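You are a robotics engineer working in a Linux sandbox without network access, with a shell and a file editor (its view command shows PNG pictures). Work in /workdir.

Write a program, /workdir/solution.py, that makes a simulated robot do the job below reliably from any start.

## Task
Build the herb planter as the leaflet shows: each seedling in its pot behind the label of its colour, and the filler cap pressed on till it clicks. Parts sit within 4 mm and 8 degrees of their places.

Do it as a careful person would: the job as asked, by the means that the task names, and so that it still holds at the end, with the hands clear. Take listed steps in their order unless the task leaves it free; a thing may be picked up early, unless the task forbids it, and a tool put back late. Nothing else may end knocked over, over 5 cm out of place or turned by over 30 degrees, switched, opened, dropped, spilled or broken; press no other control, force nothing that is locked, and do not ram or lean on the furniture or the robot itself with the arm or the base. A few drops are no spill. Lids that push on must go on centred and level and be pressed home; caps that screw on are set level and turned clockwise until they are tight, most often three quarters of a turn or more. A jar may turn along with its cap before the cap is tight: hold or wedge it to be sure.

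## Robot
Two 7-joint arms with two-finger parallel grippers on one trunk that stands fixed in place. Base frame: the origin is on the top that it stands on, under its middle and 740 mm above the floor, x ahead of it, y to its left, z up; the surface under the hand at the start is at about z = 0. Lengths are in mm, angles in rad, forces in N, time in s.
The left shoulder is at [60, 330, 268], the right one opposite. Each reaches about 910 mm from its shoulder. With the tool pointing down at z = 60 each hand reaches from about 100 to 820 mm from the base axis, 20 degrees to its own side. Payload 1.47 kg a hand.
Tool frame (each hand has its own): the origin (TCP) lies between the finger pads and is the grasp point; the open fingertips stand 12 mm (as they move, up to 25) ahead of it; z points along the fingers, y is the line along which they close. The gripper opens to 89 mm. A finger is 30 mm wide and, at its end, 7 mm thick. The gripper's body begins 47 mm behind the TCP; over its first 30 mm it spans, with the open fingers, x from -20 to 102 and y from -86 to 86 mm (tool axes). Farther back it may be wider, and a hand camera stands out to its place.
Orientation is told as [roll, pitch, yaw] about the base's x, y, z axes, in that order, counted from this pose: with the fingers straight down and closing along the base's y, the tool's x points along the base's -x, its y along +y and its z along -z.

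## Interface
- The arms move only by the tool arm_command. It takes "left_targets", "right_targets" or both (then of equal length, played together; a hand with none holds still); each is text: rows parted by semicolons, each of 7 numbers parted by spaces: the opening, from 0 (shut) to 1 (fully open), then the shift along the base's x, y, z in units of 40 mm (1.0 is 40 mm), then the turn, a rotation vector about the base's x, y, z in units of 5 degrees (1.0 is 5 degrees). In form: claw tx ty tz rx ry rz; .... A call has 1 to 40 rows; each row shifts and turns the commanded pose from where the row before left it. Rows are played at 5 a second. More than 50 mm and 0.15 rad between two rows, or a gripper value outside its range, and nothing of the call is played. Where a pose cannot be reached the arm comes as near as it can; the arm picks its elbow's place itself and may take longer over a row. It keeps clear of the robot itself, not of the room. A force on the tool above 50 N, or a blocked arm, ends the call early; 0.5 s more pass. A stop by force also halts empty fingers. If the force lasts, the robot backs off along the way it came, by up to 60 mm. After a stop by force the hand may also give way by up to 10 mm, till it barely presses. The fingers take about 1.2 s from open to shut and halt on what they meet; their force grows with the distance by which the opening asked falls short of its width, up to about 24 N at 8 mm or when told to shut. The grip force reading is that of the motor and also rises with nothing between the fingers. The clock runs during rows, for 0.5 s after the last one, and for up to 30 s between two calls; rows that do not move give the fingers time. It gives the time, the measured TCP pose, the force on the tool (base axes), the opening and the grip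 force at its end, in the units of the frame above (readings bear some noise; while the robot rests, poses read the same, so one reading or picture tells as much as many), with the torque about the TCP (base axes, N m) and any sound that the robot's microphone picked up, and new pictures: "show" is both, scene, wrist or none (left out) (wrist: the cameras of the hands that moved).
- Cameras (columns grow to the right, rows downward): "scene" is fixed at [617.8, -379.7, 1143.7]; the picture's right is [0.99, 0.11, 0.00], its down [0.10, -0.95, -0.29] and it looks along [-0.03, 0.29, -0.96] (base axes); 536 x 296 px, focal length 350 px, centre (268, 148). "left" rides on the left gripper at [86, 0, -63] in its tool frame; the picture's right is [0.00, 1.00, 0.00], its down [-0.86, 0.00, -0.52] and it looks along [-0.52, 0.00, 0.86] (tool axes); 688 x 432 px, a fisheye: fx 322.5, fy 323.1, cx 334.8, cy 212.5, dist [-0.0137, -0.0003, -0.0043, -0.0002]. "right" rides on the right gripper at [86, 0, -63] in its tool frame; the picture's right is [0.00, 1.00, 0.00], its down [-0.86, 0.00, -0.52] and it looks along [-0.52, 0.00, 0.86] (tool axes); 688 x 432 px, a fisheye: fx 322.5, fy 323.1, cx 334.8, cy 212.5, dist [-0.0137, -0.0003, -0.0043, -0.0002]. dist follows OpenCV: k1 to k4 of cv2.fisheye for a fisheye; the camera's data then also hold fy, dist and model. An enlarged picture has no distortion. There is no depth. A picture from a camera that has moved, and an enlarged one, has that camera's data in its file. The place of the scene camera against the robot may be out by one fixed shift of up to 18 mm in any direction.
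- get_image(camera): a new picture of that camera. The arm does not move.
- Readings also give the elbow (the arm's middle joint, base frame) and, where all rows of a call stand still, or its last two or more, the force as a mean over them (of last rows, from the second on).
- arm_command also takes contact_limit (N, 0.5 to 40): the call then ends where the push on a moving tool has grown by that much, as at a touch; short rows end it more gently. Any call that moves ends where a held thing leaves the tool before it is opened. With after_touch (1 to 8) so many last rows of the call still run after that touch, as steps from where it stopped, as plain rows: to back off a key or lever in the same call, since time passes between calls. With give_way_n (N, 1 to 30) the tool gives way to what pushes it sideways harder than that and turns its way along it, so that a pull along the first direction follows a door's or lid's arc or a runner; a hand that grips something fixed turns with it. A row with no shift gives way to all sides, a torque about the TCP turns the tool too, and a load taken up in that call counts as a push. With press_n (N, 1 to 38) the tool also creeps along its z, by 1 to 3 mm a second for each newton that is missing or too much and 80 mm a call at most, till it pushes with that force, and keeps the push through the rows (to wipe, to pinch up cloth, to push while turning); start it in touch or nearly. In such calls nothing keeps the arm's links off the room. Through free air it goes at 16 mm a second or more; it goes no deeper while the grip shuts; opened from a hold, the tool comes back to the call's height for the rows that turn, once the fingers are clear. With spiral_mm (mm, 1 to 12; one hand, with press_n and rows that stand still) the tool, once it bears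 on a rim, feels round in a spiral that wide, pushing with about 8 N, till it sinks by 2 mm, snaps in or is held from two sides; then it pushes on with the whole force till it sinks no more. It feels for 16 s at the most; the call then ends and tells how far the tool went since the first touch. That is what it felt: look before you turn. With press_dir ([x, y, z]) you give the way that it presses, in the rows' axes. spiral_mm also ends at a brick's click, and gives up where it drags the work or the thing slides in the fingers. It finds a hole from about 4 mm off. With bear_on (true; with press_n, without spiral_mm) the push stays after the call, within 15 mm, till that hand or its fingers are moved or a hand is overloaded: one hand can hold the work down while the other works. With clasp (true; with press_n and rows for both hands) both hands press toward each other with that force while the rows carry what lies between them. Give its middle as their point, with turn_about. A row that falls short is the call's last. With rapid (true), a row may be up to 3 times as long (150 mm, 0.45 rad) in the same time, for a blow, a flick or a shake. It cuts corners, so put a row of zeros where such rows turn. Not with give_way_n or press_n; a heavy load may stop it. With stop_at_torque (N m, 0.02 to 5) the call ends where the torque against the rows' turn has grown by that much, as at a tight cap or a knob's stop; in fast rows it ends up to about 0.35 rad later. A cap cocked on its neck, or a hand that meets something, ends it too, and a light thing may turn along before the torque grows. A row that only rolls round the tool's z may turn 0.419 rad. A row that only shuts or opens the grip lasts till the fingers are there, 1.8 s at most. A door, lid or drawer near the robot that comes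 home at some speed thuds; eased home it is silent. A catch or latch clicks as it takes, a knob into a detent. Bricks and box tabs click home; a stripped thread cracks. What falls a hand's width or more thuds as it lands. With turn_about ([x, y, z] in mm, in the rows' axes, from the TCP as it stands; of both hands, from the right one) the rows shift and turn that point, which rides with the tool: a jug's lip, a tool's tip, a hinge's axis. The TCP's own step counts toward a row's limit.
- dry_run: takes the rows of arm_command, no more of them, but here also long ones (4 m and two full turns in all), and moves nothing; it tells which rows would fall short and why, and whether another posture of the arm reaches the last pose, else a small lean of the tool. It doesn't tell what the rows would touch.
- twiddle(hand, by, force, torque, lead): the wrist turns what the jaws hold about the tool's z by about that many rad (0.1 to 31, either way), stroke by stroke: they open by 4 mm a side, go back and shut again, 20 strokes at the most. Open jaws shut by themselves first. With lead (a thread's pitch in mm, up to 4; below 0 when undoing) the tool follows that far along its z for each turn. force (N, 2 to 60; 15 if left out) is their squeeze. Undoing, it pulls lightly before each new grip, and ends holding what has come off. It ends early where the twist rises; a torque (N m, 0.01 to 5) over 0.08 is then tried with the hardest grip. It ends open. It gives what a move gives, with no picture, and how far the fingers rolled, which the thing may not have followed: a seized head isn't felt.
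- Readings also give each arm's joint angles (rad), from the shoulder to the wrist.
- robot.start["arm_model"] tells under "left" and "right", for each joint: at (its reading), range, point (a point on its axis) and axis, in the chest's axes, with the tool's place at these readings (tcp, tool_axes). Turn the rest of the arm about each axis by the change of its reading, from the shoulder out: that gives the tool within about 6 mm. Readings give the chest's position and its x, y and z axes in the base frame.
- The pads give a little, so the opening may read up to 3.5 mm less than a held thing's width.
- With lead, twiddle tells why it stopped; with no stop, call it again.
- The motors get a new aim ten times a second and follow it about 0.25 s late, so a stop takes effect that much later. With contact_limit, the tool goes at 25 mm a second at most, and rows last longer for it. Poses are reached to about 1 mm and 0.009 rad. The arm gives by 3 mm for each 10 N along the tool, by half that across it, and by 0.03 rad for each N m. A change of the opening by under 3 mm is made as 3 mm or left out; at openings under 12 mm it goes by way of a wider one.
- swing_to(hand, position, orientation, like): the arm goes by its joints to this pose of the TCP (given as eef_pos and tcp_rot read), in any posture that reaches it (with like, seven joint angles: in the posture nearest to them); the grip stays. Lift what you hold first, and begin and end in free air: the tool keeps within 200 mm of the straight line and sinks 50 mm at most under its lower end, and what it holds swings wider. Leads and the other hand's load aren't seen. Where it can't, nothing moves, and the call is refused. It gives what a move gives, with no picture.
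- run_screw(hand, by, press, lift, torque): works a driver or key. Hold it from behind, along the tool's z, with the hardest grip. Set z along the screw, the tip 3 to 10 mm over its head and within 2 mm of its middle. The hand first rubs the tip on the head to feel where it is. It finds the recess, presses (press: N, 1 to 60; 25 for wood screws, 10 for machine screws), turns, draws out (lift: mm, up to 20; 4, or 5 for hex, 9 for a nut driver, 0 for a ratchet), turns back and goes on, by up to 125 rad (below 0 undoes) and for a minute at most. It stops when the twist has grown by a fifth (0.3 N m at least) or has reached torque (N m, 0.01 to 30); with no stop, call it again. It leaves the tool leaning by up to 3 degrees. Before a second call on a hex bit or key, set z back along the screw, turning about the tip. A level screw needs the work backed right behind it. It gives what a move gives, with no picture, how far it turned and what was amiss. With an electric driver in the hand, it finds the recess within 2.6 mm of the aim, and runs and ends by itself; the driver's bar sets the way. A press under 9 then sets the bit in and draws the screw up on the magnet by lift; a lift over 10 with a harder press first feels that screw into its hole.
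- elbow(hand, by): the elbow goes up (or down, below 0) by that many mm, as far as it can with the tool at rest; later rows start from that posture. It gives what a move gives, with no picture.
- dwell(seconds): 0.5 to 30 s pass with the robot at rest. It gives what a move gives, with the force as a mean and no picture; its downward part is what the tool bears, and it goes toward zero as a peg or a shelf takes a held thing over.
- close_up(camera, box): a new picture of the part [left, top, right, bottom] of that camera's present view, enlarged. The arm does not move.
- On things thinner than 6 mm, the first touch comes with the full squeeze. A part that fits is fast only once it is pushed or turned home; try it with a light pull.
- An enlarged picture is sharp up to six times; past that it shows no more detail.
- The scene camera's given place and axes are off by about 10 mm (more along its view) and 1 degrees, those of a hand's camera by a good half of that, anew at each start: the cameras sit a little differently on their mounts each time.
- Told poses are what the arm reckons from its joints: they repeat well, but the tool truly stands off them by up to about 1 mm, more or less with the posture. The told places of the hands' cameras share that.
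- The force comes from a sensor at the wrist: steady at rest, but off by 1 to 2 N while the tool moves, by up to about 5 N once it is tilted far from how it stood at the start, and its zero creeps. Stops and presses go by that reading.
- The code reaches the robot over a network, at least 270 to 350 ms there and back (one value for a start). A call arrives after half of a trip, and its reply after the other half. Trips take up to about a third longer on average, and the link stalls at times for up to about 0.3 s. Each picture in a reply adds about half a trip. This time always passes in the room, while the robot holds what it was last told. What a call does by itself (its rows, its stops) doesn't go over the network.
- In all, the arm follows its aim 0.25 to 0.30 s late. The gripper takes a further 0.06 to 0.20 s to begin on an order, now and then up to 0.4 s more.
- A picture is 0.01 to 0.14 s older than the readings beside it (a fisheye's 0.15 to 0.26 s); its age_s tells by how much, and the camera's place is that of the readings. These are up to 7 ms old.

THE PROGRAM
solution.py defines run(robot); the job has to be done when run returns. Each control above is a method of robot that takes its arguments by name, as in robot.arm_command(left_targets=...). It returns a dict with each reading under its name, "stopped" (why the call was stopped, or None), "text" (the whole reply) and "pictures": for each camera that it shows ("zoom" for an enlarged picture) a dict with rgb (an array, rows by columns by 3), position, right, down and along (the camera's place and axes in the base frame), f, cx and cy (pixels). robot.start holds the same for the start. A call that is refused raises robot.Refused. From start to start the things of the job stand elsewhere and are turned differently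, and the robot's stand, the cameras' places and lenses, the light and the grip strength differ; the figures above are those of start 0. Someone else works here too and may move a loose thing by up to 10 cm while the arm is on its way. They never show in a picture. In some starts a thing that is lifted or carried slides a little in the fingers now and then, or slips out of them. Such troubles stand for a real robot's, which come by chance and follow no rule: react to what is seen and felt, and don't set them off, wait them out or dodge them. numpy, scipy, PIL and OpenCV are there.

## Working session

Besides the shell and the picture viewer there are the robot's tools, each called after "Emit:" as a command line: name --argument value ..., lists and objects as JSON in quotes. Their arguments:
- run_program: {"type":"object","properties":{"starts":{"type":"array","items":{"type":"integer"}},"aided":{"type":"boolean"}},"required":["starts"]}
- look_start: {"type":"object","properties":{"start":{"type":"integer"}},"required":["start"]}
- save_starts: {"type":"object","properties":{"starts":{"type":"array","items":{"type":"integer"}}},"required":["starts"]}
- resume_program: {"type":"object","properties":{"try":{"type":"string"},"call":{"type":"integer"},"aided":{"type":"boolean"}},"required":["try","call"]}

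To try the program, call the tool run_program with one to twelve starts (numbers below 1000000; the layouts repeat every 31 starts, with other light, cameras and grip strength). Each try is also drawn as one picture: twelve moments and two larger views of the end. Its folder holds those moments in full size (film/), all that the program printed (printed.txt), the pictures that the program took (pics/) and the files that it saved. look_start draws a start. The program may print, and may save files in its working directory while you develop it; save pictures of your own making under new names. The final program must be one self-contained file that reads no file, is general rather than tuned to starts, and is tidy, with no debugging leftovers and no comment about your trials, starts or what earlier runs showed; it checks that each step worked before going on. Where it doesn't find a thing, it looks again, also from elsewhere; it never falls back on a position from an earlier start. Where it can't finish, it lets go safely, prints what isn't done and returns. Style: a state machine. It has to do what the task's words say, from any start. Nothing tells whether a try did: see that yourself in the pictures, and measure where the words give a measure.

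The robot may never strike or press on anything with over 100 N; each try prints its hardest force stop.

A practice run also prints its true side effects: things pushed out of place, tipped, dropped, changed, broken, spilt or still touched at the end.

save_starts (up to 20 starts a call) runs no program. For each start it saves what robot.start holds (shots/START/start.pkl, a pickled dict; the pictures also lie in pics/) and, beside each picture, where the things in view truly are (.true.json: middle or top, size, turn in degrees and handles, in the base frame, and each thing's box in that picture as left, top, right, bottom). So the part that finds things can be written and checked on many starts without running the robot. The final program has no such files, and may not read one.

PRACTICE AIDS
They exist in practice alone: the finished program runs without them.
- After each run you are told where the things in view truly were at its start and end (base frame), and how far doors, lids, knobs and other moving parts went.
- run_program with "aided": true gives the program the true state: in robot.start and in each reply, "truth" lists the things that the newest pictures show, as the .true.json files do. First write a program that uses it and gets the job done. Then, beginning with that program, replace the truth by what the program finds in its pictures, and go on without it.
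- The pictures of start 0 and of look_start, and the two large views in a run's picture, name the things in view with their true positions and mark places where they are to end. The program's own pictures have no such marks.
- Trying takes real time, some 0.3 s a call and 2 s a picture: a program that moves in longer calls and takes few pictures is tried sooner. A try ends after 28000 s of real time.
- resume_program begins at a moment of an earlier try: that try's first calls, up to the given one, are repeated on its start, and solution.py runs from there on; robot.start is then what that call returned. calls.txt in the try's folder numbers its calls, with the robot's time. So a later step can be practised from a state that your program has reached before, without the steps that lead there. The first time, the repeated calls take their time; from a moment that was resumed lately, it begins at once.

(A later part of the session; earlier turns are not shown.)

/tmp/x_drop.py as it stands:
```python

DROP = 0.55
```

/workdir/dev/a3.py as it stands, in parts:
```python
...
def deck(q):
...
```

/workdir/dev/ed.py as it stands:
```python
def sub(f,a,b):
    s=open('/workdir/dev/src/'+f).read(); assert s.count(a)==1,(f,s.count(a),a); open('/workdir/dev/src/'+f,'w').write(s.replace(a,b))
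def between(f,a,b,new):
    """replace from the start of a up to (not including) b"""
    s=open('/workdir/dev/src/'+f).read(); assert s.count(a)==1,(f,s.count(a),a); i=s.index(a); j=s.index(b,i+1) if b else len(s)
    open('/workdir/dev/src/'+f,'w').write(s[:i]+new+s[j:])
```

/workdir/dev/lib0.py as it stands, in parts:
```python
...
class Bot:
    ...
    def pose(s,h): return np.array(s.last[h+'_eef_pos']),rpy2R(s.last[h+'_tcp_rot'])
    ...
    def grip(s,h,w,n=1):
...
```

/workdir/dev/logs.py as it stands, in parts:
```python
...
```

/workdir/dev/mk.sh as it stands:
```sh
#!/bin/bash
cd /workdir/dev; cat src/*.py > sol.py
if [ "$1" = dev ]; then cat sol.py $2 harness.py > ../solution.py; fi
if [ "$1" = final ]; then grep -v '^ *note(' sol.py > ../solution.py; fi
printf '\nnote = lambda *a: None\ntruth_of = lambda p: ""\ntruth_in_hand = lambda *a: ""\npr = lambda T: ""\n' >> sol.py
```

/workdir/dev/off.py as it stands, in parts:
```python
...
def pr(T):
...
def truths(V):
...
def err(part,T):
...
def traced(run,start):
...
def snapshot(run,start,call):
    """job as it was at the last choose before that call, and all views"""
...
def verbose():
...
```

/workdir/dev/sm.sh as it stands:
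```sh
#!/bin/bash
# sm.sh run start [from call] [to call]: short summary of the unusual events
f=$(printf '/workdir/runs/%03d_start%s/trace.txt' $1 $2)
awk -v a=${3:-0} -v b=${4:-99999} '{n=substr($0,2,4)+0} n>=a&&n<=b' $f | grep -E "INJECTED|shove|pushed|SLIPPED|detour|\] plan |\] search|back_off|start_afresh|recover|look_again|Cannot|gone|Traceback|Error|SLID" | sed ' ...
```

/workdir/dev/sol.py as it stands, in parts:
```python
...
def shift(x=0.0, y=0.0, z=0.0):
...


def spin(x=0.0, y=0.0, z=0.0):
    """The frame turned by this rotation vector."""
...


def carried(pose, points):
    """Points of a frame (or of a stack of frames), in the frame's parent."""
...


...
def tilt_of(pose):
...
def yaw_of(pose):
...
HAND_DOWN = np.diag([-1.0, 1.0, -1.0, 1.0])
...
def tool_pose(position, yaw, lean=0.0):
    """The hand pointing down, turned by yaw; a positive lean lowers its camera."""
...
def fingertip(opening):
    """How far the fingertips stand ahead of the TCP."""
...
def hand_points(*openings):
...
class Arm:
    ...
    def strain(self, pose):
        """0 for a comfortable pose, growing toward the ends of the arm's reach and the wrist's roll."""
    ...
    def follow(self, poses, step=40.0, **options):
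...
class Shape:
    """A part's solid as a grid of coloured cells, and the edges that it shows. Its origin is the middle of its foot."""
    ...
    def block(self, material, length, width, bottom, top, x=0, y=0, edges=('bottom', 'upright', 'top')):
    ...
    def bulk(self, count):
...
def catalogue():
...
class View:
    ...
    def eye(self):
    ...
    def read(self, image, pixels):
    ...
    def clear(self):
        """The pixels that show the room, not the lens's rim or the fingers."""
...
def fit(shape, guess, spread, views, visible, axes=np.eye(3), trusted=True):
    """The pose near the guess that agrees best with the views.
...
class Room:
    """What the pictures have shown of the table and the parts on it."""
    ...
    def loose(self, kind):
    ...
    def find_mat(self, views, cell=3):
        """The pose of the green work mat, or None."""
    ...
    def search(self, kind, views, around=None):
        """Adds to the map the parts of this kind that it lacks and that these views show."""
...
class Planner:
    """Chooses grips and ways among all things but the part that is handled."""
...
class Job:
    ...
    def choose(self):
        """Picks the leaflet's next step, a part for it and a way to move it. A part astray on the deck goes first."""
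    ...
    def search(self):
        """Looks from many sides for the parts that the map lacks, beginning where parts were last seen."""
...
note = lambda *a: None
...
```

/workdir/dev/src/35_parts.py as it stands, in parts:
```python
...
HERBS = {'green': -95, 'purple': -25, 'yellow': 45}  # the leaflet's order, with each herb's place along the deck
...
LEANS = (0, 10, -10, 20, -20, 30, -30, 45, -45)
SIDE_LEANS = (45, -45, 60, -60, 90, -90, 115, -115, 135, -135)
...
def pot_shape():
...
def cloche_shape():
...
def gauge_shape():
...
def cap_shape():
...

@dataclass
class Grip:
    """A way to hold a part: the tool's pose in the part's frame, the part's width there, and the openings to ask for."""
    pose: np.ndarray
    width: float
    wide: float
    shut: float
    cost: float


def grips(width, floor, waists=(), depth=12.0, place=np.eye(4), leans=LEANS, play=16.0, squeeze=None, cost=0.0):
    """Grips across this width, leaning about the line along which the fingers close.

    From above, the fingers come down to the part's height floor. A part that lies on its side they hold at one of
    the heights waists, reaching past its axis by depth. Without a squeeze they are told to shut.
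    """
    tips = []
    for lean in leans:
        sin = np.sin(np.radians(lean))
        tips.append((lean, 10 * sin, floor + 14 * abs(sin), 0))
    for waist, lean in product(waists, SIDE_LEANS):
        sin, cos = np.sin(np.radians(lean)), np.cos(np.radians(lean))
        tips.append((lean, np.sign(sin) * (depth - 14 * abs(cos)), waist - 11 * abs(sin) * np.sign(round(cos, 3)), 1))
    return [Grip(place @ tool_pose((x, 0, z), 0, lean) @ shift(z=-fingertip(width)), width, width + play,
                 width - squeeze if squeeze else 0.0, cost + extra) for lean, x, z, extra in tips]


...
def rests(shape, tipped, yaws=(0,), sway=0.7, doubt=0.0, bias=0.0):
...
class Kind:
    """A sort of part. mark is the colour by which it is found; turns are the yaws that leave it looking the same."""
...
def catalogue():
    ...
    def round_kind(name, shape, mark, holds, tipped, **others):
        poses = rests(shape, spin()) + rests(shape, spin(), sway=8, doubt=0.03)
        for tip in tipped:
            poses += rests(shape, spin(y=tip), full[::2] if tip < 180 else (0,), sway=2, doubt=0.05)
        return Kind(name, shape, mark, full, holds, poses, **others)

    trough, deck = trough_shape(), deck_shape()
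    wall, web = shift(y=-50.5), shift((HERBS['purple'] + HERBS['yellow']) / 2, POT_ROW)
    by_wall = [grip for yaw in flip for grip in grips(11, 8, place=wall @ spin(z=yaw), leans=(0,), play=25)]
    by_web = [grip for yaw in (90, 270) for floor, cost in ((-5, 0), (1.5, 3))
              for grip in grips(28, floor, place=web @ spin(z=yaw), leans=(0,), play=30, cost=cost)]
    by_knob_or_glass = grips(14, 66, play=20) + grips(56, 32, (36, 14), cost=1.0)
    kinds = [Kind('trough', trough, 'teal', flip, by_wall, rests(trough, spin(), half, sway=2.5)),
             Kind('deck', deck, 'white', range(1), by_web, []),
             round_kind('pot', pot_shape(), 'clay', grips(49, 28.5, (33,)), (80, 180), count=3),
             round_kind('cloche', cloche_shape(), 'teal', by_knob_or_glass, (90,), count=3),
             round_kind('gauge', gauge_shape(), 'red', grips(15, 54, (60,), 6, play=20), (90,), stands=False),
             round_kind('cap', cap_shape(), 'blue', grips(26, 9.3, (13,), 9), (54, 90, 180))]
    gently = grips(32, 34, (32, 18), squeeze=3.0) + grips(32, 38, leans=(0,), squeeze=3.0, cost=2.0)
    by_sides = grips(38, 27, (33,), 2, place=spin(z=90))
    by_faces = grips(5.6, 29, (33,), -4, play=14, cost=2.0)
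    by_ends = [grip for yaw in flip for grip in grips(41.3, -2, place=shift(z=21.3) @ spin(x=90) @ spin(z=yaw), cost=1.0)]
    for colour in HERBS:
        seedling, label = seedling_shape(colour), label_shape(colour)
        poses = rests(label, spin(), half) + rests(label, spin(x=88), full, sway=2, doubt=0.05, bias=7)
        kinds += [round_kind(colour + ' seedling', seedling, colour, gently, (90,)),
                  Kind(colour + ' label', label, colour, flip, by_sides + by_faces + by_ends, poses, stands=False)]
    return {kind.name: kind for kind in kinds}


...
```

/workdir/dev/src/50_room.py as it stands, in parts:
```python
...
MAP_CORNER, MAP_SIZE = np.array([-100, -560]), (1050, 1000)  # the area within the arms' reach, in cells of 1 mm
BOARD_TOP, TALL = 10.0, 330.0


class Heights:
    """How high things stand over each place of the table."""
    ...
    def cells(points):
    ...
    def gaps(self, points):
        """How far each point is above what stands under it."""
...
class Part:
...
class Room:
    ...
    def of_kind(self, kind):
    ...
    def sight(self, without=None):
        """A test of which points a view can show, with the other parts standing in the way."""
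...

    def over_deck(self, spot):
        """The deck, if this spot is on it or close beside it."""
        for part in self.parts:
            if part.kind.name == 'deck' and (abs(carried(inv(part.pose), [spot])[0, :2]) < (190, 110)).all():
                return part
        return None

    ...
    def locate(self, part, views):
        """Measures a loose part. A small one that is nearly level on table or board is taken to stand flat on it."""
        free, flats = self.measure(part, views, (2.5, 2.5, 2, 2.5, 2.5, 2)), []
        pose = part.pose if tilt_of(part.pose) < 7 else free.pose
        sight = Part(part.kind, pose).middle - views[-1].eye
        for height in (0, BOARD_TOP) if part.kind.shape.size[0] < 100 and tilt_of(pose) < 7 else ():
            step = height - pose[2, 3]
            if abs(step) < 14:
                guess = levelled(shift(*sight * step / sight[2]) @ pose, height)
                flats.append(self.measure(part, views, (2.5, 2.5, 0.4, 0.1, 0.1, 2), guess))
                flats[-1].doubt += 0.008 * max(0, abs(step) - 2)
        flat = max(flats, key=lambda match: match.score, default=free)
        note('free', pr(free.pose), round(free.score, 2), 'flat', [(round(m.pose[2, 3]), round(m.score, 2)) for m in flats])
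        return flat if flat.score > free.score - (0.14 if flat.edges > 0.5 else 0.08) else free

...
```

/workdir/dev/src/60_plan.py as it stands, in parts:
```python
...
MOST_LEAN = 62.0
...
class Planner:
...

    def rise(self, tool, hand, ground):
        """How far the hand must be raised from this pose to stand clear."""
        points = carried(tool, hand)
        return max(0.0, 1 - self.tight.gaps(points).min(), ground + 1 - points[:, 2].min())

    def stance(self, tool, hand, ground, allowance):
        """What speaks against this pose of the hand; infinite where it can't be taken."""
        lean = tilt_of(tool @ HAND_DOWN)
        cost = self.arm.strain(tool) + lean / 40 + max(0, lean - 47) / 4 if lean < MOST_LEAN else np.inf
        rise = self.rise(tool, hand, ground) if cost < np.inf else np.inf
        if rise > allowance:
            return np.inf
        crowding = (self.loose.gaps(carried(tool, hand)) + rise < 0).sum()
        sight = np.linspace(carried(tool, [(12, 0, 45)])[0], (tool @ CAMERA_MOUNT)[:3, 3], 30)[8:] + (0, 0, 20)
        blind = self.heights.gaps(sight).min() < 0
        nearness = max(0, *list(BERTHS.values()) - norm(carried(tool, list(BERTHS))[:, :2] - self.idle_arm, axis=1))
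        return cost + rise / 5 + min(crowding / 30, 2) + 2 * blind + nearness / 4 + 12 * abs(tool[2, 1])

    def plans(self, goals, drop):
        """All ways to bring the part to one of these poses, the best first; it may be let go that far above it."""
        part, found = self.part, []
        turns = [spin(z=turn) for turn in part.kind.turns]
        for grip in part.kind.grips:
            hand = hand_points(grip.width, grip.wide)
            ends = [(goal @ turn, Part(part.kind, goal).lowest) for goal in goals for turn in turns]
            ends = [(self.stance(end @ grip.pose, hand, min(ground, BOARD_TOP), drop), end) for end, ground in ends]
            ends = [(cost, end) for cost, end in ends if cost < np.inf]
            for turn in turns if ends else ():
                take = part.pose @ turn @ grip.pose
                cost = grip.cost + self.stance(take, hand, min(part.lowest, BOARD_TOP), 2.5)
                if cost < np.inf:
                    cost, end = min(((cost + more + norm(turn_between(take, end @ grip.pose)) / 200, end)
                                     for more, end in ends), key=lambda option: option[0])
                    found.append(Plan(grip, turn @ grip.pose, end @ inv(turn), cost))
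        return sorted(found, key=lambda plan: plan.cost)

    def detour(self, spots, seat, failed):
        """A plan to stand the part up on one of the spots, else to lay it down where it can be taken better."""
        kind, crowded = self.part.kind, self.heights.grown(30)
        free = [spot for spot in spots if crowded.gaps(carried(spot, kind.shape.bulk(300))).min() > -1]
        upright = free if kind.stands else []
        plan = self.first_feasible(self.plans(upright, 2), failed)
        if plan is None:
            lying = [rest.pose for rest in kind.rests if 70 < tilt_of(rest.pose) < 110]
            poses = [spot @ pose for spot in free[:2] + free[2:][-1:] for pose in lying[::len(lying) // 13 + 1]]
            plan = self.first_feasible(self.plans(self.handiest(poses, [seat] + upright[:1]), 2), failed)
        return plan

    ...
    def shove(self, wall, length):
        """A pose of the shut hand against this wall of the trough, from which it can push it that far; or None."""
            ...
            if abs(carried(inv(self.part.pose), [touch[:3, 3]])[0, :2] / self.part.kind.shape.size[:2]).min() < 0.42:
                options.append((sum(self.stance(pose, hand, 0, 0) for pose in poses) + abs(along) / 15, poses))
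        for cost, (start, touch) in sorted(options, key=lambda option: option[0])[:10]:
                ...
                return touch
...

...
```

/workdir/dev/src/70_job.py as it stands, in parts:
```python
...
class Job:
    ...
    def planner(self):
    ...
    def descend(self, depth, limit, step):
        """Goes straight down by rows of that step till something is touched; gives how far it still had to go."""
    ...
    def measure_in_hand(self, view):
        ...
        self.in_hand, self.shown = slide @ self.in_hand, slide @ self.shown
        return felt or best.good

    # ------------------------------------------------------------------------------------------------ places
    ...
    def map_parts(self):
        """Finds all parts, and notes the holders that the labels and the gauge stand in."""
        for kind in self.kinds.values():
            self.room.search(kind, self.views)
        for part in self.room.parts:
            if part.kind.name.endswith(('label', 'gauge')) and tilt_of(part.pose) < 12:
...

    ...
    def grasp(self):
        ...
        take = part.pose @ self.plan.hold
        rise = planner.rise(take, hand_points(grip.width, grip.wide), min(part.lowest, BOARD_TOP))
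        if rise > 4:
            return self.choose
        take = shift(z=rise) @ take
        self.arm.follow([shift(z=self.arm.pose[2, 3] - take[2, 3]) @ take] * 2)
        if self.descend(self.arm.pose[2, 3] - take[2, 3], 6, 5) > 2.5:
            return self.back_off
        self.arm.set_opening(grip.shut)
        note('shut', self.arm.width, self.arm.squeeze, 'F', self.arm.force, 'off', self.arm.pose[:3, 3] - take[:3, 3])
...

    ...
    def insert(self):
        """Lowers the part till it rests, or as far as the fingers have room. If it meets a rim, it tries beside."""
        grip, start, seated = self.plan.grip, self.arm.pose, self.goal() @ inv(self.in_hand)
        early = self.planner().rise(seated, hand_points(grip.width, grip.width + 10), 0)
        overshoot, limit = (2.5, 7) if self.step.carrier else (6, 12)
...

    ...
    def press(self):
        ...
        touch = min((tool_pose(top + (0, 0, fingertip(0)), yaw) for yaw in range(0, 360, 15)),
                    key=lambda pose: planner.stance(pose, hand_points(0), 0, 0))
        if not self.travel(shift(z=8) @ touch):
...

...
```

View /tmp/m1.png

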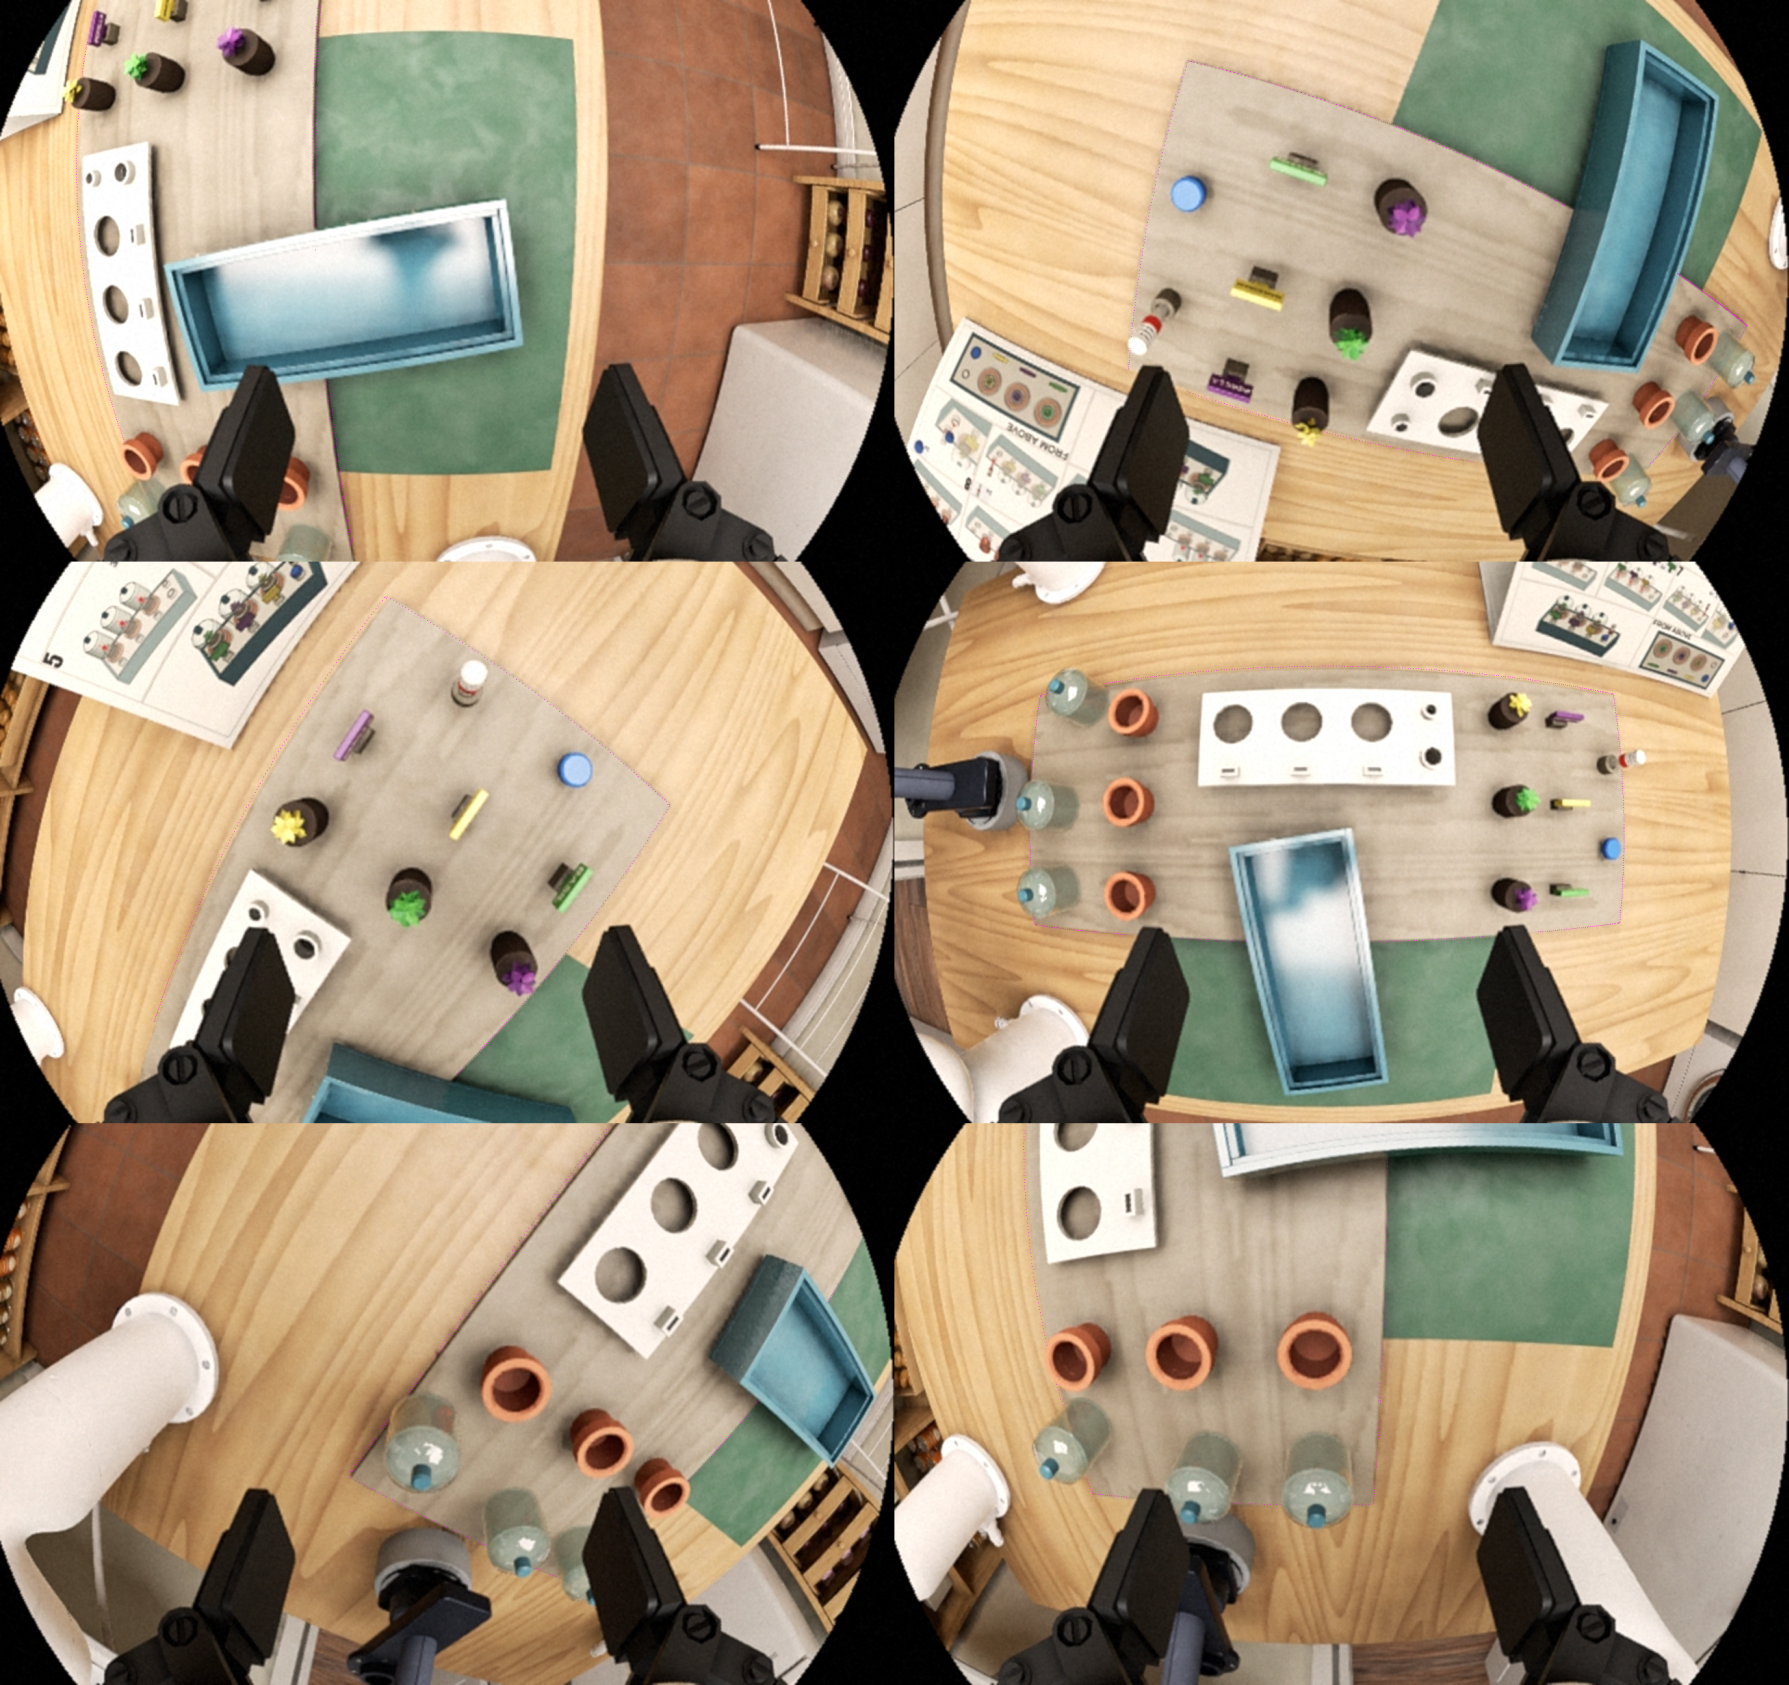

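```bash
cd /workdir/dev; cat > t21.py <<'EOF'
from off import *
board=Shape(736,292,10).block('plain',736,292,0,10)
for run,start in [(10,2),(10,11),(13,14),(15,1),(15,3),(15,4),(15,5),(15,6),(17,7)]:
    tr=open(f'/workdir/runs/{run:03d}_start{start}/trace.txt').read()
    n=int(re.search(r'p(\d+)\] calibrated',tr)[1])
    arms,V=traced(run,start); V=V[:n]; K=catalogue(); room=Room(arms['right'],arms['left'])
    room.search(K['deck'],V[:6]); mat=room.find_mat(V[:6]); 
    t0=time.time()
    m=fit(board,mat@shift(0,255),(15,10,0.3,0.05,0.05,1.5),V[:6],in_the_open)
    print(run,start,pr(mat),pr(m.pose),round(m.edges,2),round(time.time()-t0,1), pr(inv(mat)@m.pose))
EOF
python3 t21.py
```

```text
10 2 (431.0 -281.0 0.0) r(0.0 0.0 0.0) (430.9 -23.8 -0.0) r(-0.0 0.1 0.2) 0.47 0.9 (-0.1 257.2 -0.0) r(-0.0 0.1 0.2)
10 11 (431.0 -278.0 0.0) r(0.0 0.0 0.0) (429.9 -22.0 -0.4) r(-0.0 0.0 0.2) 0.51 0.7 (-1.1 256.0 -0.4) r(-0.0 0.0 0.2)
13 14 (431.0 -281.0 0.0) r(0.0 0.0 0.0) (431.0 -23.8 0.5) r(-0.1 -0.1 0.2) 0.51 0.7 (0.0 257.2 0.5) r(-0.1 -0.1 0.2)
15 1 (431.0 -281.0 0.0) r(0.0 0.0 0.0) (429.9 -23.8 -0.8) r(-0.0 0.1 0.4) 0.46 0.7 (-1.1 257.2 -0.8) r(-0.0 0.1 0.4)
15 3 (429.5 -278.0 0.0) r(0.0 0.0 0.0) (429.4 -21.5 -0.5) r(-0.1 0.1 0.1) 0.54 0.7 (-0.1 256.5 -0.5) r(-0.1 0.1 0.1)
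15 4 (431.0 -278.0 0.0) r(0.0 0.0 0.0) (430.5 -22.6 -0.8) r(-0.1 0.1 0.5) 0.47 0.6 (-0.5 255.4 -0.8) r(-0.1 0.1 0.5)
15 5 (429.5 -278.0 0.0) r(0.0 0.0 0.0) (429.5 -22.4 -1.1) r(-0.1 0.2 0.1) 0.48 0.6 (0.0 255.6 -1.1) r(-0.1 0.2 0.1)
15 6 (429.5 -279.5 0.0) r(0.0 0.0 0.0) (430.0 -23.4 -0.1) r(-0.0 0.1 -0.2) 0.48 0.6 (0.5 256.1 -0.1) r(-0.0 0.1 -0.2)
17 7 (429.5 -279.5 0.0) r(0.0 0.0 0.0) (429.6 -22.7 -0.7) r(-0.0 -0.0 0.3) 0.43 0.7 (0.1 256.8 -0.7) r(-0.0 -0.0 0.3)
```

```bash
cd /workdir/dev; cp -r src src_v3; cat > /tmp/e1.py <<'EOF'
import sys; sys.path.insert(0,'/workdir/dev')
from ed import *
# board
sub('src/50_room.py','''BOARD_TOP, TALL = 10.0, 330.0
''','''BOARD_TOP, TALL = 10.0, 330.0
BOARD, BOARD_FROM_MAT = (736, 292, BOARD_TOP), 256  # the board that the parts lie on adjoins the mat
''')
sub('src/50_room.py','''    def over_deck(self, spot):''','''    def find_board(self, views, mat):
        shape = Shape(*BOARD).block('plain', *BOARD[:2], 0, BOARD_TOP)
        guesses = [mat @ shift(y=side * BOARD_FROM_MAT) for side in (1, -1)]
        match = max((fit(shape, guess, (15, 10, 0.3, 0.05, 0.05, 1.5), views, self.sight()) for guess in guesses),
                    key=lambda m: m.edges)
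        note('board', pr(match.pose), round(match.edges, 2))
        corners = carried(match.pose, shape.size / 2 * [(1, 1, 0), (-1, 1, 0), (-1, -1, 0), (1, -1, 0)])
        board = cv2.fillConvexPoly(0 * self.fixed, np.int32(Heights.cells(corners)[::-1]).T.copy(), BOARD_TOP)
        self.fixed = np.maximum(self.fixed, board)

    def over_deck(self, spot):''')
sub('src/50_room.py','''        for height in (0, BOARD_TOP) if part.kind.shape.size[0] < 100 and tilt_of(pose) < 7 else ():
''','''        under = self.fixed[Heights.cells(carried(pose, 1.5 * part.kind.shape.bulk(100)))]
        for height in np.unique(np.minimum(under, BOARD_TOP)) if part.kind.shape.size[0] < 100 and tilt_of(pose) < 7 else ():
''')
sub('src/70_job.py','''        """Finds all parts, and notes the holders that the labels and the gauge stand in."""
        for kind in self.kinds.values():
            self.room.search(kind, self.views)
''','''        """Finds all parts, the board that they lie on, and the holders that the labels and the gauge stand in."""
        for kind in self.kinds.values():
            self.room.search(kind, self.views)
        self.room.find_board(self.views, self.mat)
''')
# slack
sub('src/35_parts.py','''    shut: float
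    cost: float
''','''    shut: float
    slack: float  # how far short of this pose the fingers still hold
    cost: float
''')
between('src/35_parts.py','def grips(width','@dataclass\nclass Rest','''def grips(width, floor, slack, waists=(), depth=12.0, place=np.eye(4), leans=LEANS, play=16.0, squeeze=None, cost=0.0):
    """Grips across this width, leaning about the line along which the fingers close.

    From above, the fingers come down to the part's height floor. A part that lies on its side they hold at one of
    the heights waists, reaching past its axis by depth. Without a squeeze they are told to shut.
    """
    tips = []
    for lean in leans:
        sin = np.sin(np.radians(lean))
        tips.append((lean, 10 * sin, floor + 14 * abs(sin), slack, cost))
    for waist, lean in product(waists, SIDE_LEANS):
        sin, cos = np.sin(np.radians(lean)), np.cos(np.radians(lean))
        x, z = np.sign(sin) * (depth - 14 * abs(cos)), waist - 11 * abs(sin) * np.sign(round(cos, 3))
        tips.append((lean, x, z, max(2.5, depth - 4), cost + 1))
    return [Grip(place @ tool_pose((x, 0, z), 0, lean) @ shift(z=-fingertip(width)), width, width + play,
                 width - squeeze if squeeze else 0.0, *others) for lean, x, z, *others in tips]


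''')
between('src/35_parts.py','    by_wall = [','    for colour in HERBS:\n        seedling','''    by_wall = [grip for yaw in flip for grip in grips(11, 8, 8, place=wall @ spin(z=yaw), leans=(0,), play=25)]
    by_web = [grip for yaw in (90, 270) for grip in grips(28, -5, 7, place=web @ spin(z=yaw), leans=(0,), play=30)]
    by_knob_or_glass = grips(14, 66, 4, play=20) + grips(56, 32, 8, (36, 14), cost=1.0)
    kinds = [Kind('trough', trough, 'teal', flip, by_wall, rests(trough, spin(), half, sway=2.5)),
             Kind('deck', deck, 'white', range(1), by_web, []),
             round_kind('pot', pot_shape(), 'clay', grips(49, 28.5, 4, (33,)), (80, 180), count=3),
             round_kind('cloche', cloche_shape(), 'teal', by_knob_or_glass, (90,), count=3),
             round_kind('gauge', gauge_shape(), 'red', grips(15, 54, 8, (60,), 6, play=20), (90,), stands=False),
             round_kind('cap', cap_shape(), 'blue', grips(26, 9.3, 3, (13,), 9), (54, 90, 180))]
    gently = grips(32, 34, 5, (32, 18), squeeze=3.0)
    by_sides = grips(38, 27, 6, (33, 43), 2, place=spin(z=90))
    by_faces = grips(5.6, 29, 4, (33,), -4, play=14, cost=2.0)
    by_ends = [grip for yaw in flip for grip in grips(41.3, -2, 2.5, place=shift(z=21.3) @ spin(x=90) @ spin(z=yaw), cost=1.0)]
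''')
between('src/60_plan.py','    def rise(self, tool','        crowding =','''    def rise(self, tool, hand):
        """How far the hand must be raised from this pose to stand clear."""
        return max(0.0, 1 - self.tight.gaps(carried(tool, hand)).min())

    def stance(self, tool, hand, allowance=0):
        """What speaks against this pose of the hand; infinite where it can't be taken."""
        lean = tilt_of(tool @ HAND_DOWN)
        cost = self.arm.strain(tool) + lean / 40 + max(0, lean - 47) / 4 if lean < MOST_LEAN else np.inf
        rise = self.rise(tool, hand) if cost < np.inf else np.inf
        if rise > allowance:
            return np.inf
''')
sub('src/60_plan.py','''            ends = [(goal @ turn, Part(part.kind, goal).lowest) for goal in goals for turn in turns]
            ends = [(self.stance(end @ grip.pose, hand, min(ground, BOARD_TOP), drop), end) for end, ground in ends]
''','''            ends = [(self.stance(goal @ turn @ grip.pose, hand, drop), goal @ turn) for goal in goals for turn in turns]
''')
sub('src/60_plan.py','self.stance(take, hand, min(part.lowest, BOARD_TOP), 2.5)','self.stance(take, hand, grip.slack)')
sub('src/60_plan.py','self.stance(pose, hand, 0, 0)','self.stance(pose, hand)')
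sub('src/60_plan.py','bulk(300))).min() > -1]','bulk(300))).min() > -3]')
sub('src/70_job.py','planner.stance(pose, hand_points(0), 0, 0)','planner.stance(pose, hand_points(0))')
sub('src/70_job.py','hand_points(grip.width, grip.width + 10), 0)','hand_points(grip.width, grip.width + 10))')
sub('src/70_job.py','''        rise = planner.rise(take, hand_points(grip.width, grip.wide), min(part.lowest, BOARD_TOP))
        if rise > 4:
            return self.choose
        take = shift(z=rise) @ take
        self.arm.follow([shift(z=self.arm.pose[2, 3] - take[2, 3]) @ take] * 2)
        if self.descend(self.arm.pose[2, 3] - take[2, 3], 6, 5) > 2.5:
            return self.back_off
''','''        rise = planner.rise(take, hand_points(grip.width, grip.wide))
        if rise > grip.slack + 1.5:
            return self.choose
        take = shift(z=rise) @ take
        self.arm.follow([shift(z=self.arm.pose[2, 3] - take[2, 3]) @ take] * 2)
        short = self.descend(self.arm.pose[2, 3] - take[2, 3], 6, 5)
        if short > max(2.5, grip.slack - rise):
            return self.back_off
        if short > 1:
            self.rise(1)
''')
sub('src/70_job.py','        return felt or best.good\n','        return felt or best.good or best.edges > 0.42\n')
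EOF
python3 /tmp/e1.py; ./mk.sh; grep -n "lowest" src/*.py; cat t14.py; W=170 ./sm.sh 17 0 | tail -12;  W=170 ./sm.sh 17 7 | tail -12
```

```text
src/50_room.py:40:    def lowest(self):
src/60_plan.py:56:            ends = [(goal @ turn, Part(part.kind, goal).lowest) for goal in goals for turn in turns]
src/60_plan.py:61:                cost = grip.cost + self.stance(take, hand, min(part.lowest, BOARD_TOP), 2.5)
src/70_job.py:380:        rise = planner.rise(take, hand_points(grip.width, grip.wide), min(part.lowest, BOARD_TOP))
src/70_job.py:402:        if tilt_of(part.pose) < 1 and part.lowest < BOARD_TOP + 3 and part.kind.name.endswith(('pot', 'seedling')):
src/70_job.py:472:        lowest = seated[2, 3] + (early or -overshoot)
src/70_job.py:477:            self.descend(self.arm.pose[2, 3] - lowest, limit, 2)
from off import *
verbose()
j,V=snapshot(16,0,474); K=j.kinds; k=K['green label']; room=j.room
room.phantoms.clear(); lab=room.loose(k)[0]; room.parts.remove(lab)
for i in (141,144,147,150): room.sightings(k,V[i:i+3],1,np.array([394,-196,0]))
room.parts.append(lab)
class R:
    def dry_run(s,**k): return {'text':'every row is in reach'}
    Refused=Exception
j.arm.robot=R(); j.step.tries=0
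t0=time.time(); s=j.choose(); print(s.__name__,time.time()-t0)
j2,V2=snapshot(16,7,201); j2.arm.robot=R(); j2.step.tries=0
t0=time.time(); s=j2.choose(); print(s.__name__,time.time()-t0)
for J in (j,j2):
    tr=J.steps[0].part; wall=tr.pose@spin(z=90)@shift(56); t=Planner(J.arm,J.room,tr).shove(wall,42); print(pr(t@HAND_DOWN))
    J.room.move(tr,shift(y=-39)@tr.pose); t0=time.time(); s=J.choose(); print(s.__name__,time.time()-t0)
[400 802s p119] search purple seedling 1 3 [(([ 403., -184., 16.]), 90, (0.6))]
[401 802s p119] detour purple seedling [ 403. -184. 16.] cost 6.4 w 32 take (395.6 -184.0 31.9) r(-0.0 44.9 176.5) leave (239.8 -119.7 51.9) r(0.0 -45.0 180.0) 0
[408 821s p121] > back_off
[418 840s p124] search purple seedling 1 3 [(([ 404., -184., 16.]), 90, (0.6))]
[422 840s p124] detour purple seedling [ 404. -184. 16.] cost 3.6 w 32 take (416.7 -185.3 32.6) r(0.0 30.2 176.5) leave (631.9 -23.6 42.3) r(0.0 30.0 180.0) 0
[429 868s p126] > back_off
[436 870s p126] shove 70.82029559606323 [-0.02 -1. 0. ] [12] None
[436 870s p126] > start_afresh
[449 909s p129] search purple seedling 1 3 [(([ 403., -185., 16.]), 90, (0.59))]
[450 909s p129] detour purple seedling [ 403. -185. 16.] cost 6.4 w 32 take (395.7 -184.0 31.9) r(0.0 45.0 176.3) leave (239.8 -119.7 51.9) r(0.0 -45.0 180.0) 0
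[457 929s p131] > back_off
[458 931s p131] Cannot go on: the purple seedling will not go into its place
[652 1353s p197] search purple label 1 3 [(([ 562., -178., 8.]), 99, (0.56))]
[653 1353s p197] detour purple label [ 562. -178. 8.] cost 4.0 w 38 take (566.6 -183.0 31.8) r(-0.5 35.7 132.9) leave (227.2 70.2 36.5) r(0.0 47.0 150.0) 0
[660 1377s p199] > back_off
[661 1379s p199] shove 72.85533796687906 [-0. -1. 0.] [12] None
[661 1379s p199] > start_afresh
[674 1407s p202] search purple label 1 3 [(([ 562., -178., 7.]), 99, (0.55))]
[675 1407s p202] detour purple label [ 562. -178. 7.] cost 2.1 w 38 take (572.7 -189.3 27.4) r(-0.5 -9.4 133.6) leave (235.3 65.4 34.0) r(0.0 2.0 150.0) 0
[682 1431s p204] > back_off
[684 1433s p204] detour purple label [ 562. -178. 7.] cost 2.5 w 38 take (574.9 -191.4 28.6) r(0.0 -9.0 -47.0) leave (231.1 61.7 37.6) r(-0.0 -27.0 -60.0) 0
[691 1452s p206] > back_off
[701 1473s p209] search purple label 1 3 [(([ 562., -178., 8.]), 100, (0.57))]
[701 1473s p209] Cannot go on: the purple label will not go into its placeTraceback (most recent call last):
  File "/tmp/e1.py", line 4, in <module>
    sub('src/50_room.py','''BOARD_TOP, TALL = 10.0, 330.0
    ~~~^^^^^^^^^^^^^^^^^^^^^^^^^^^^^^^^^^^^^^^^^^^^^^^^^^
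    ''','''BOARD_TOP, TALL = 10.0, 330.0
    ^^^^^^^^^^^^^^^^^^^^^^^^^^^^^^^^^^^^
    BOARD, BOARD_FROM_MAT = (736, 292, BOARD_TOP), 256  # the board that the parts lie on adjoins the mat
    ^^^^^^^^^^^^^^^^^^^^^^^^^^^^^^^^^^^^^^^^^^^^^^^^^^^^^^^^^^^^^^^^^^^^^^^^^^^^^^^^^^^^^^^^^^^^^^^^^^^^^
    ''')
    ^^^^
  File "/workdir/dev/ed.py", line 2, in sub
    s=open('/workdir/dev/src/'+f).read(); assert s.count(a)==1,(f,s.count(a),a); open('/workdir/dev/src/'+f,'w').write(s.replace(a,b))
      ~~~~^^^^^^^^^^^^^^^^^^^^^^^
FileNotFoundError: [Errno 2] No such file or directory: '/workdir/dev/src/src/50_room.py'
```

```bash
cd /workdir/dev; sed -i "s#'src/#'#g" /tmp/e1.py; python3 /tmp/e1.py; ./mk.sh; cat > t22.py <<'EOF'
from off import *
verbose()
class R:
    def dry_run(s,**k): return {'text':'every row is in reach'}
    Refused=Exception
for run,start,call in eval(sys.argv[1]):
    j,V=snapshot(run,start,call); j.arm.robot=R(); j.step.tries=0; j.step.failed=()
    keep=j.room.parts; j.room.parts=[]; j.room.find_board(V[:11],j.mat); j.room.parts=keep
    for p in j.room.loose(j.step.kind): print(p.kind.name,pr(p.pose),p.middle, err(p,truths(V[-40:]))[0])
    t0=time.time(); s=j.choose(); print(s.__name__,time.time()-t0)
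    if j.plan: 
        take=j.part.pose@j.plan.hold; print('rise',Planner(j.arm,j.room,j.part).rise(take,hand_points(j.plan.grip.width,j.plan.grip.wide)),j.plan.grip.slack)
EOF
python3 t22.py "[(17,0,401),(17,7,653),(17,7,675)]"
```

```text
board (429.0 -535.8 0.2) r(0.0 0.0 0.1) 0.43
purple seedling (437.3 -186.5 16.4) r(-0.1 89.9 176.4) [ 403.34 -184.44   16.47] [-0.66 -0.44  0.47]
detour purple seedling [ 403. -184.   16.] cost 6.4 w 32 take (395.6 -184.0 31.9) r(-0.0 44.9 176.5) leave (239.8 -119.7 51.9) r(0.0 -45.0 180.0) 0
approach 1.1452875137329102
rise 0.0 8.0
board (429.1 -25.7 -1.2) r(0.1 0.1 -0.2) 0.43
purple label (548.0 -163.0 10.9) r(99.3 -0.4 43.2) [ 562.17 -178.05    7.52] [-0.83  0.95 -1.48]
detour purple label [ 562. -178.    8.] cost 7.2 w 41.3 take (564.7 -180.9 29.1) r(-9.3 0.4 -136.8) leave (620.4 71.5 34.1) r(2.0 -0.0 180.0) 0
approach 1.8184185028076172
rise 2.245529990086883 2.5
board (429.1 -25.7 -1.2) r(0.1 0.1 -0.2) 0.43
purple label (547.9 -162.9 10.9) r(99.4 -0.5 43.5) [ 562.2  -177.95    7.48] [-0.8   1.05 -1.52]
detour purple label [ 562. -178.    7.] cost 7.2 w 41.3 take (564.7 -180.9 29.0) r(-9.4 0.5 -136.5) leave (620.4 71.5 34.1) r(2.0 -0.0 180.0) 0
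approach 1.8216907978057861
rise 2.258423662276801 2.5
```

```bash
cd /workdir/dev; cat > t21.py <<'EOF'
from off import *
for dims in ((736,292),(734,290),(738,294),(736,296)):
  board=Shape(*dims,10).block('plain',*dims,0,10,edges=('top',)); out=[]
  for run,start in [(10,2),(13,14),(15,1),(15,4),(15,5),(17,7)]:
    tr=open(f'/workdir/runs/{run:03d}_start{start}/trace.txt').read()
    n=int(re.search(r'p(\d+)\] calibrated',tr)[1])
    arms,V=traced(run,start); V=V[:n]
    m=fit(board,shift(430,-23),(15,10,0.1,0.02,0.02,1.5),V,in_the_open)
    out.append(np.r_[m.pose[:3,3],yaw_of(m.pose),m.edges])
  print(dims); print(np.array(out))
EOF
python3 t21.py
```

```text
(736, 292)
[[430.81 -27.93   0.01   0.02   0.43]
 [431.38 -27.85  -0.01   0.07   0.46]
 [429.64 -25.64  -0.5    0.23   0.44]
 [430.17 -24.92  -0.33   0.23   0.45]
 [429.06 -25.56  -0.16  -0.09   0.46]
 [429.19 -25.85  -0.32  -0.06   0.41]]
(734, 290)
[[431.63 -26.83  -0.01   0.03   0.44]
 [432.19 -26.81  -0.01   0.1    0.49]
 [430.1  -24.76  -0.22   0.11   0.51]
 [430.87 -23.59  -0.24   0.13   0.51]
 [429.93 -23.95  -0.26  -0.04   0.52]
 [429.56 -24.57  -0.39   0.01   0.47]]
(738, 294)
[[430.39 -29.03   0.01  -0.03   0.43]
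 [431.82 -29.    -0.03   0.06   0.44]
 [429.94 -27.19  -0.07   0.05   0.43]
 [430.16 -26.19  -0.33   0.09   0.45]
 [429.42 -26.6   -0.27  -0.09   0.46]
 [429.53 -26.83  -0.21  -0.05   0.4 ]]
(736, 296)
[[430.8  -29.99   0.02  -0.01   0.44]
 [431.36 -30.07   0.19   0.06   0.45]
 [429.51 -20.43   0.03   0.     0.38]
 [430.19 -19.33   0.02   0.17   0.4 ]
 [429.   -19.62   0.04   0.05   0.41]
 [429.48 -20.15  -0.12  -0.11   0.36]]
```

```bash
cd /workdir/dev; sed -i 's/for dims in .*/for dims in ((734,286),(732,286),(730,286),(732,288),(732,284)):/; s/print(dims); print(np.array(out))/print(dims,np.array(out).mean(0),np.array(out).std(0))/' t21.py; python3 t21.py
```

```text
(734, 286) [430.58 -24.16   0.35  -0.05   0.5 ] [0.94 0.89 0.15 0.08 0.02]
(732, 286) [431.46 -24.18   0.4   -0.04   0.49] [1.05 0.89 0.15 0.08 0.01]
(730, 286) [431.59 -24.17   0.33  -0.05   0.47] [2.09 0.89 0.15 0.08 0.01]
(732, 288) [431.6  -24.47   0.02  -0.     0.53] [1.03 1.06 0.13 0.06 0.02]
(732, 284) [431.33 -23.28   0.58  -0.14   0.41] [1.11 0.78 0.19 0.12 0.02]
```

```bash
cd /workdir/dev; cat > /tmp/e2.py <<'EOF'
import sys; sys.path.insert(0,'/workdir/dev')
from ed import *
sub('50_room.py','(736, 292, BOARD_TOP), 256','(734, 288, BOARD_TOP), 255')
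between('50_room.py','    def find_board','        corners = carried(match.pose','''    def find_board(self, views, mat, deck):
        """Marks the board, which lies beside the mat and under the deck."""
        shape = Shape(*BOARD).block('plain', *BOARD[:2], 0, BOARD_TOP, edges=('top',))
        guess = mat @ shift(y=BOARD_FROM_MAT * np.sign((inv(mat) @ deck)[1, 3]))
        match = fit(shape, guess, (15, 10, 0.1, 0.02, 0.02, 1.5), views, in_the_open)
        note('board', pr(match.pose), round(match.edges, 2))
''')
sub('70_job.py','self.room.find_board(self.views, self.mat)',"self.room.find_board(self.views, self.mat, self.room.of_kind(self.kinds['deck'])[0].pose)")
EOF
python3 /tmp/e2.py; ./mk.sh; sed -i 's/j.room.find_board(V\[:11\],j.mat)/j.room.find_board(V[:11],j.mat,shift(430,41))/' t22.py;  python3 t22.py "[(17,0,401),(17,7,653),(17,7,675)]"
```

```text
board (429.4 -24.1 0.2) r(-0.0 0.0 0.1) 0.56
purple seedling (437.3 -186.5 16.4) r(-0.1 89.9 176.4) [ 403.34 -184.44   16.47] [-0.66 -0.44  0.47]
detour purple seedling [ 403. -184.   16.] cost 8.0 w 32 take (395.6 -184.0 31.9) r(-0.0 44.9 176.5) leave (239.8 -119.7 51.9) r(0.0 -45.0 180.0) 0
approach 1.0687170028686523
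rise 7.942490642270801 8.0
board (429.4 -23.8 -0.2) r(0.0 0.0 -0.1) 0.54
purple label (548.0 -163.0 10.9) r(99.3 -0.4 43.2) [ 562.17 -178.05    7.52] [-0.83  0.95 -1.48]
detour purple label [ 562. -178.    8.] cost 7.2 w 41.3 take (564.7 -180.9 29.1) r(-9.3 0.4 -136.8) leave (620.4 71.5 34.1) r(2.0 -0.0 180.0) 0
approach 1.781343698501587
rise 2.2185727622856426 2.5
board (429.4 -23.8 -0.2) r(0.0 0.0 -0.1) 0.54
purple label (547.9 -162.9 10.9) r(99.4 -0.5 43.5) [ 562.2  -177.95    7.48] [-0.8   1.05 -1.52]
detour purple label [ 562. -178.    7.] cost 7.2 w 41.3 take (564.7 -180.9 29.0) r(-9.4 0.5 -136.5) leave (620.4 71.5 34.1) r(2.0 -0.0 180.0) 0
approach 1.764054298400879
rise 2.2261109110646267 2.5
```

```bash
cd /workdir/dev; echo "DROP = 0.6; SEED = 1" > /tmp/x_drop.py; ./mk.sh dev /tmp/x_drop.py; python3 -c "import ast;ast.parse(open('../solution.py').read())"
```

```text
(no output)
```

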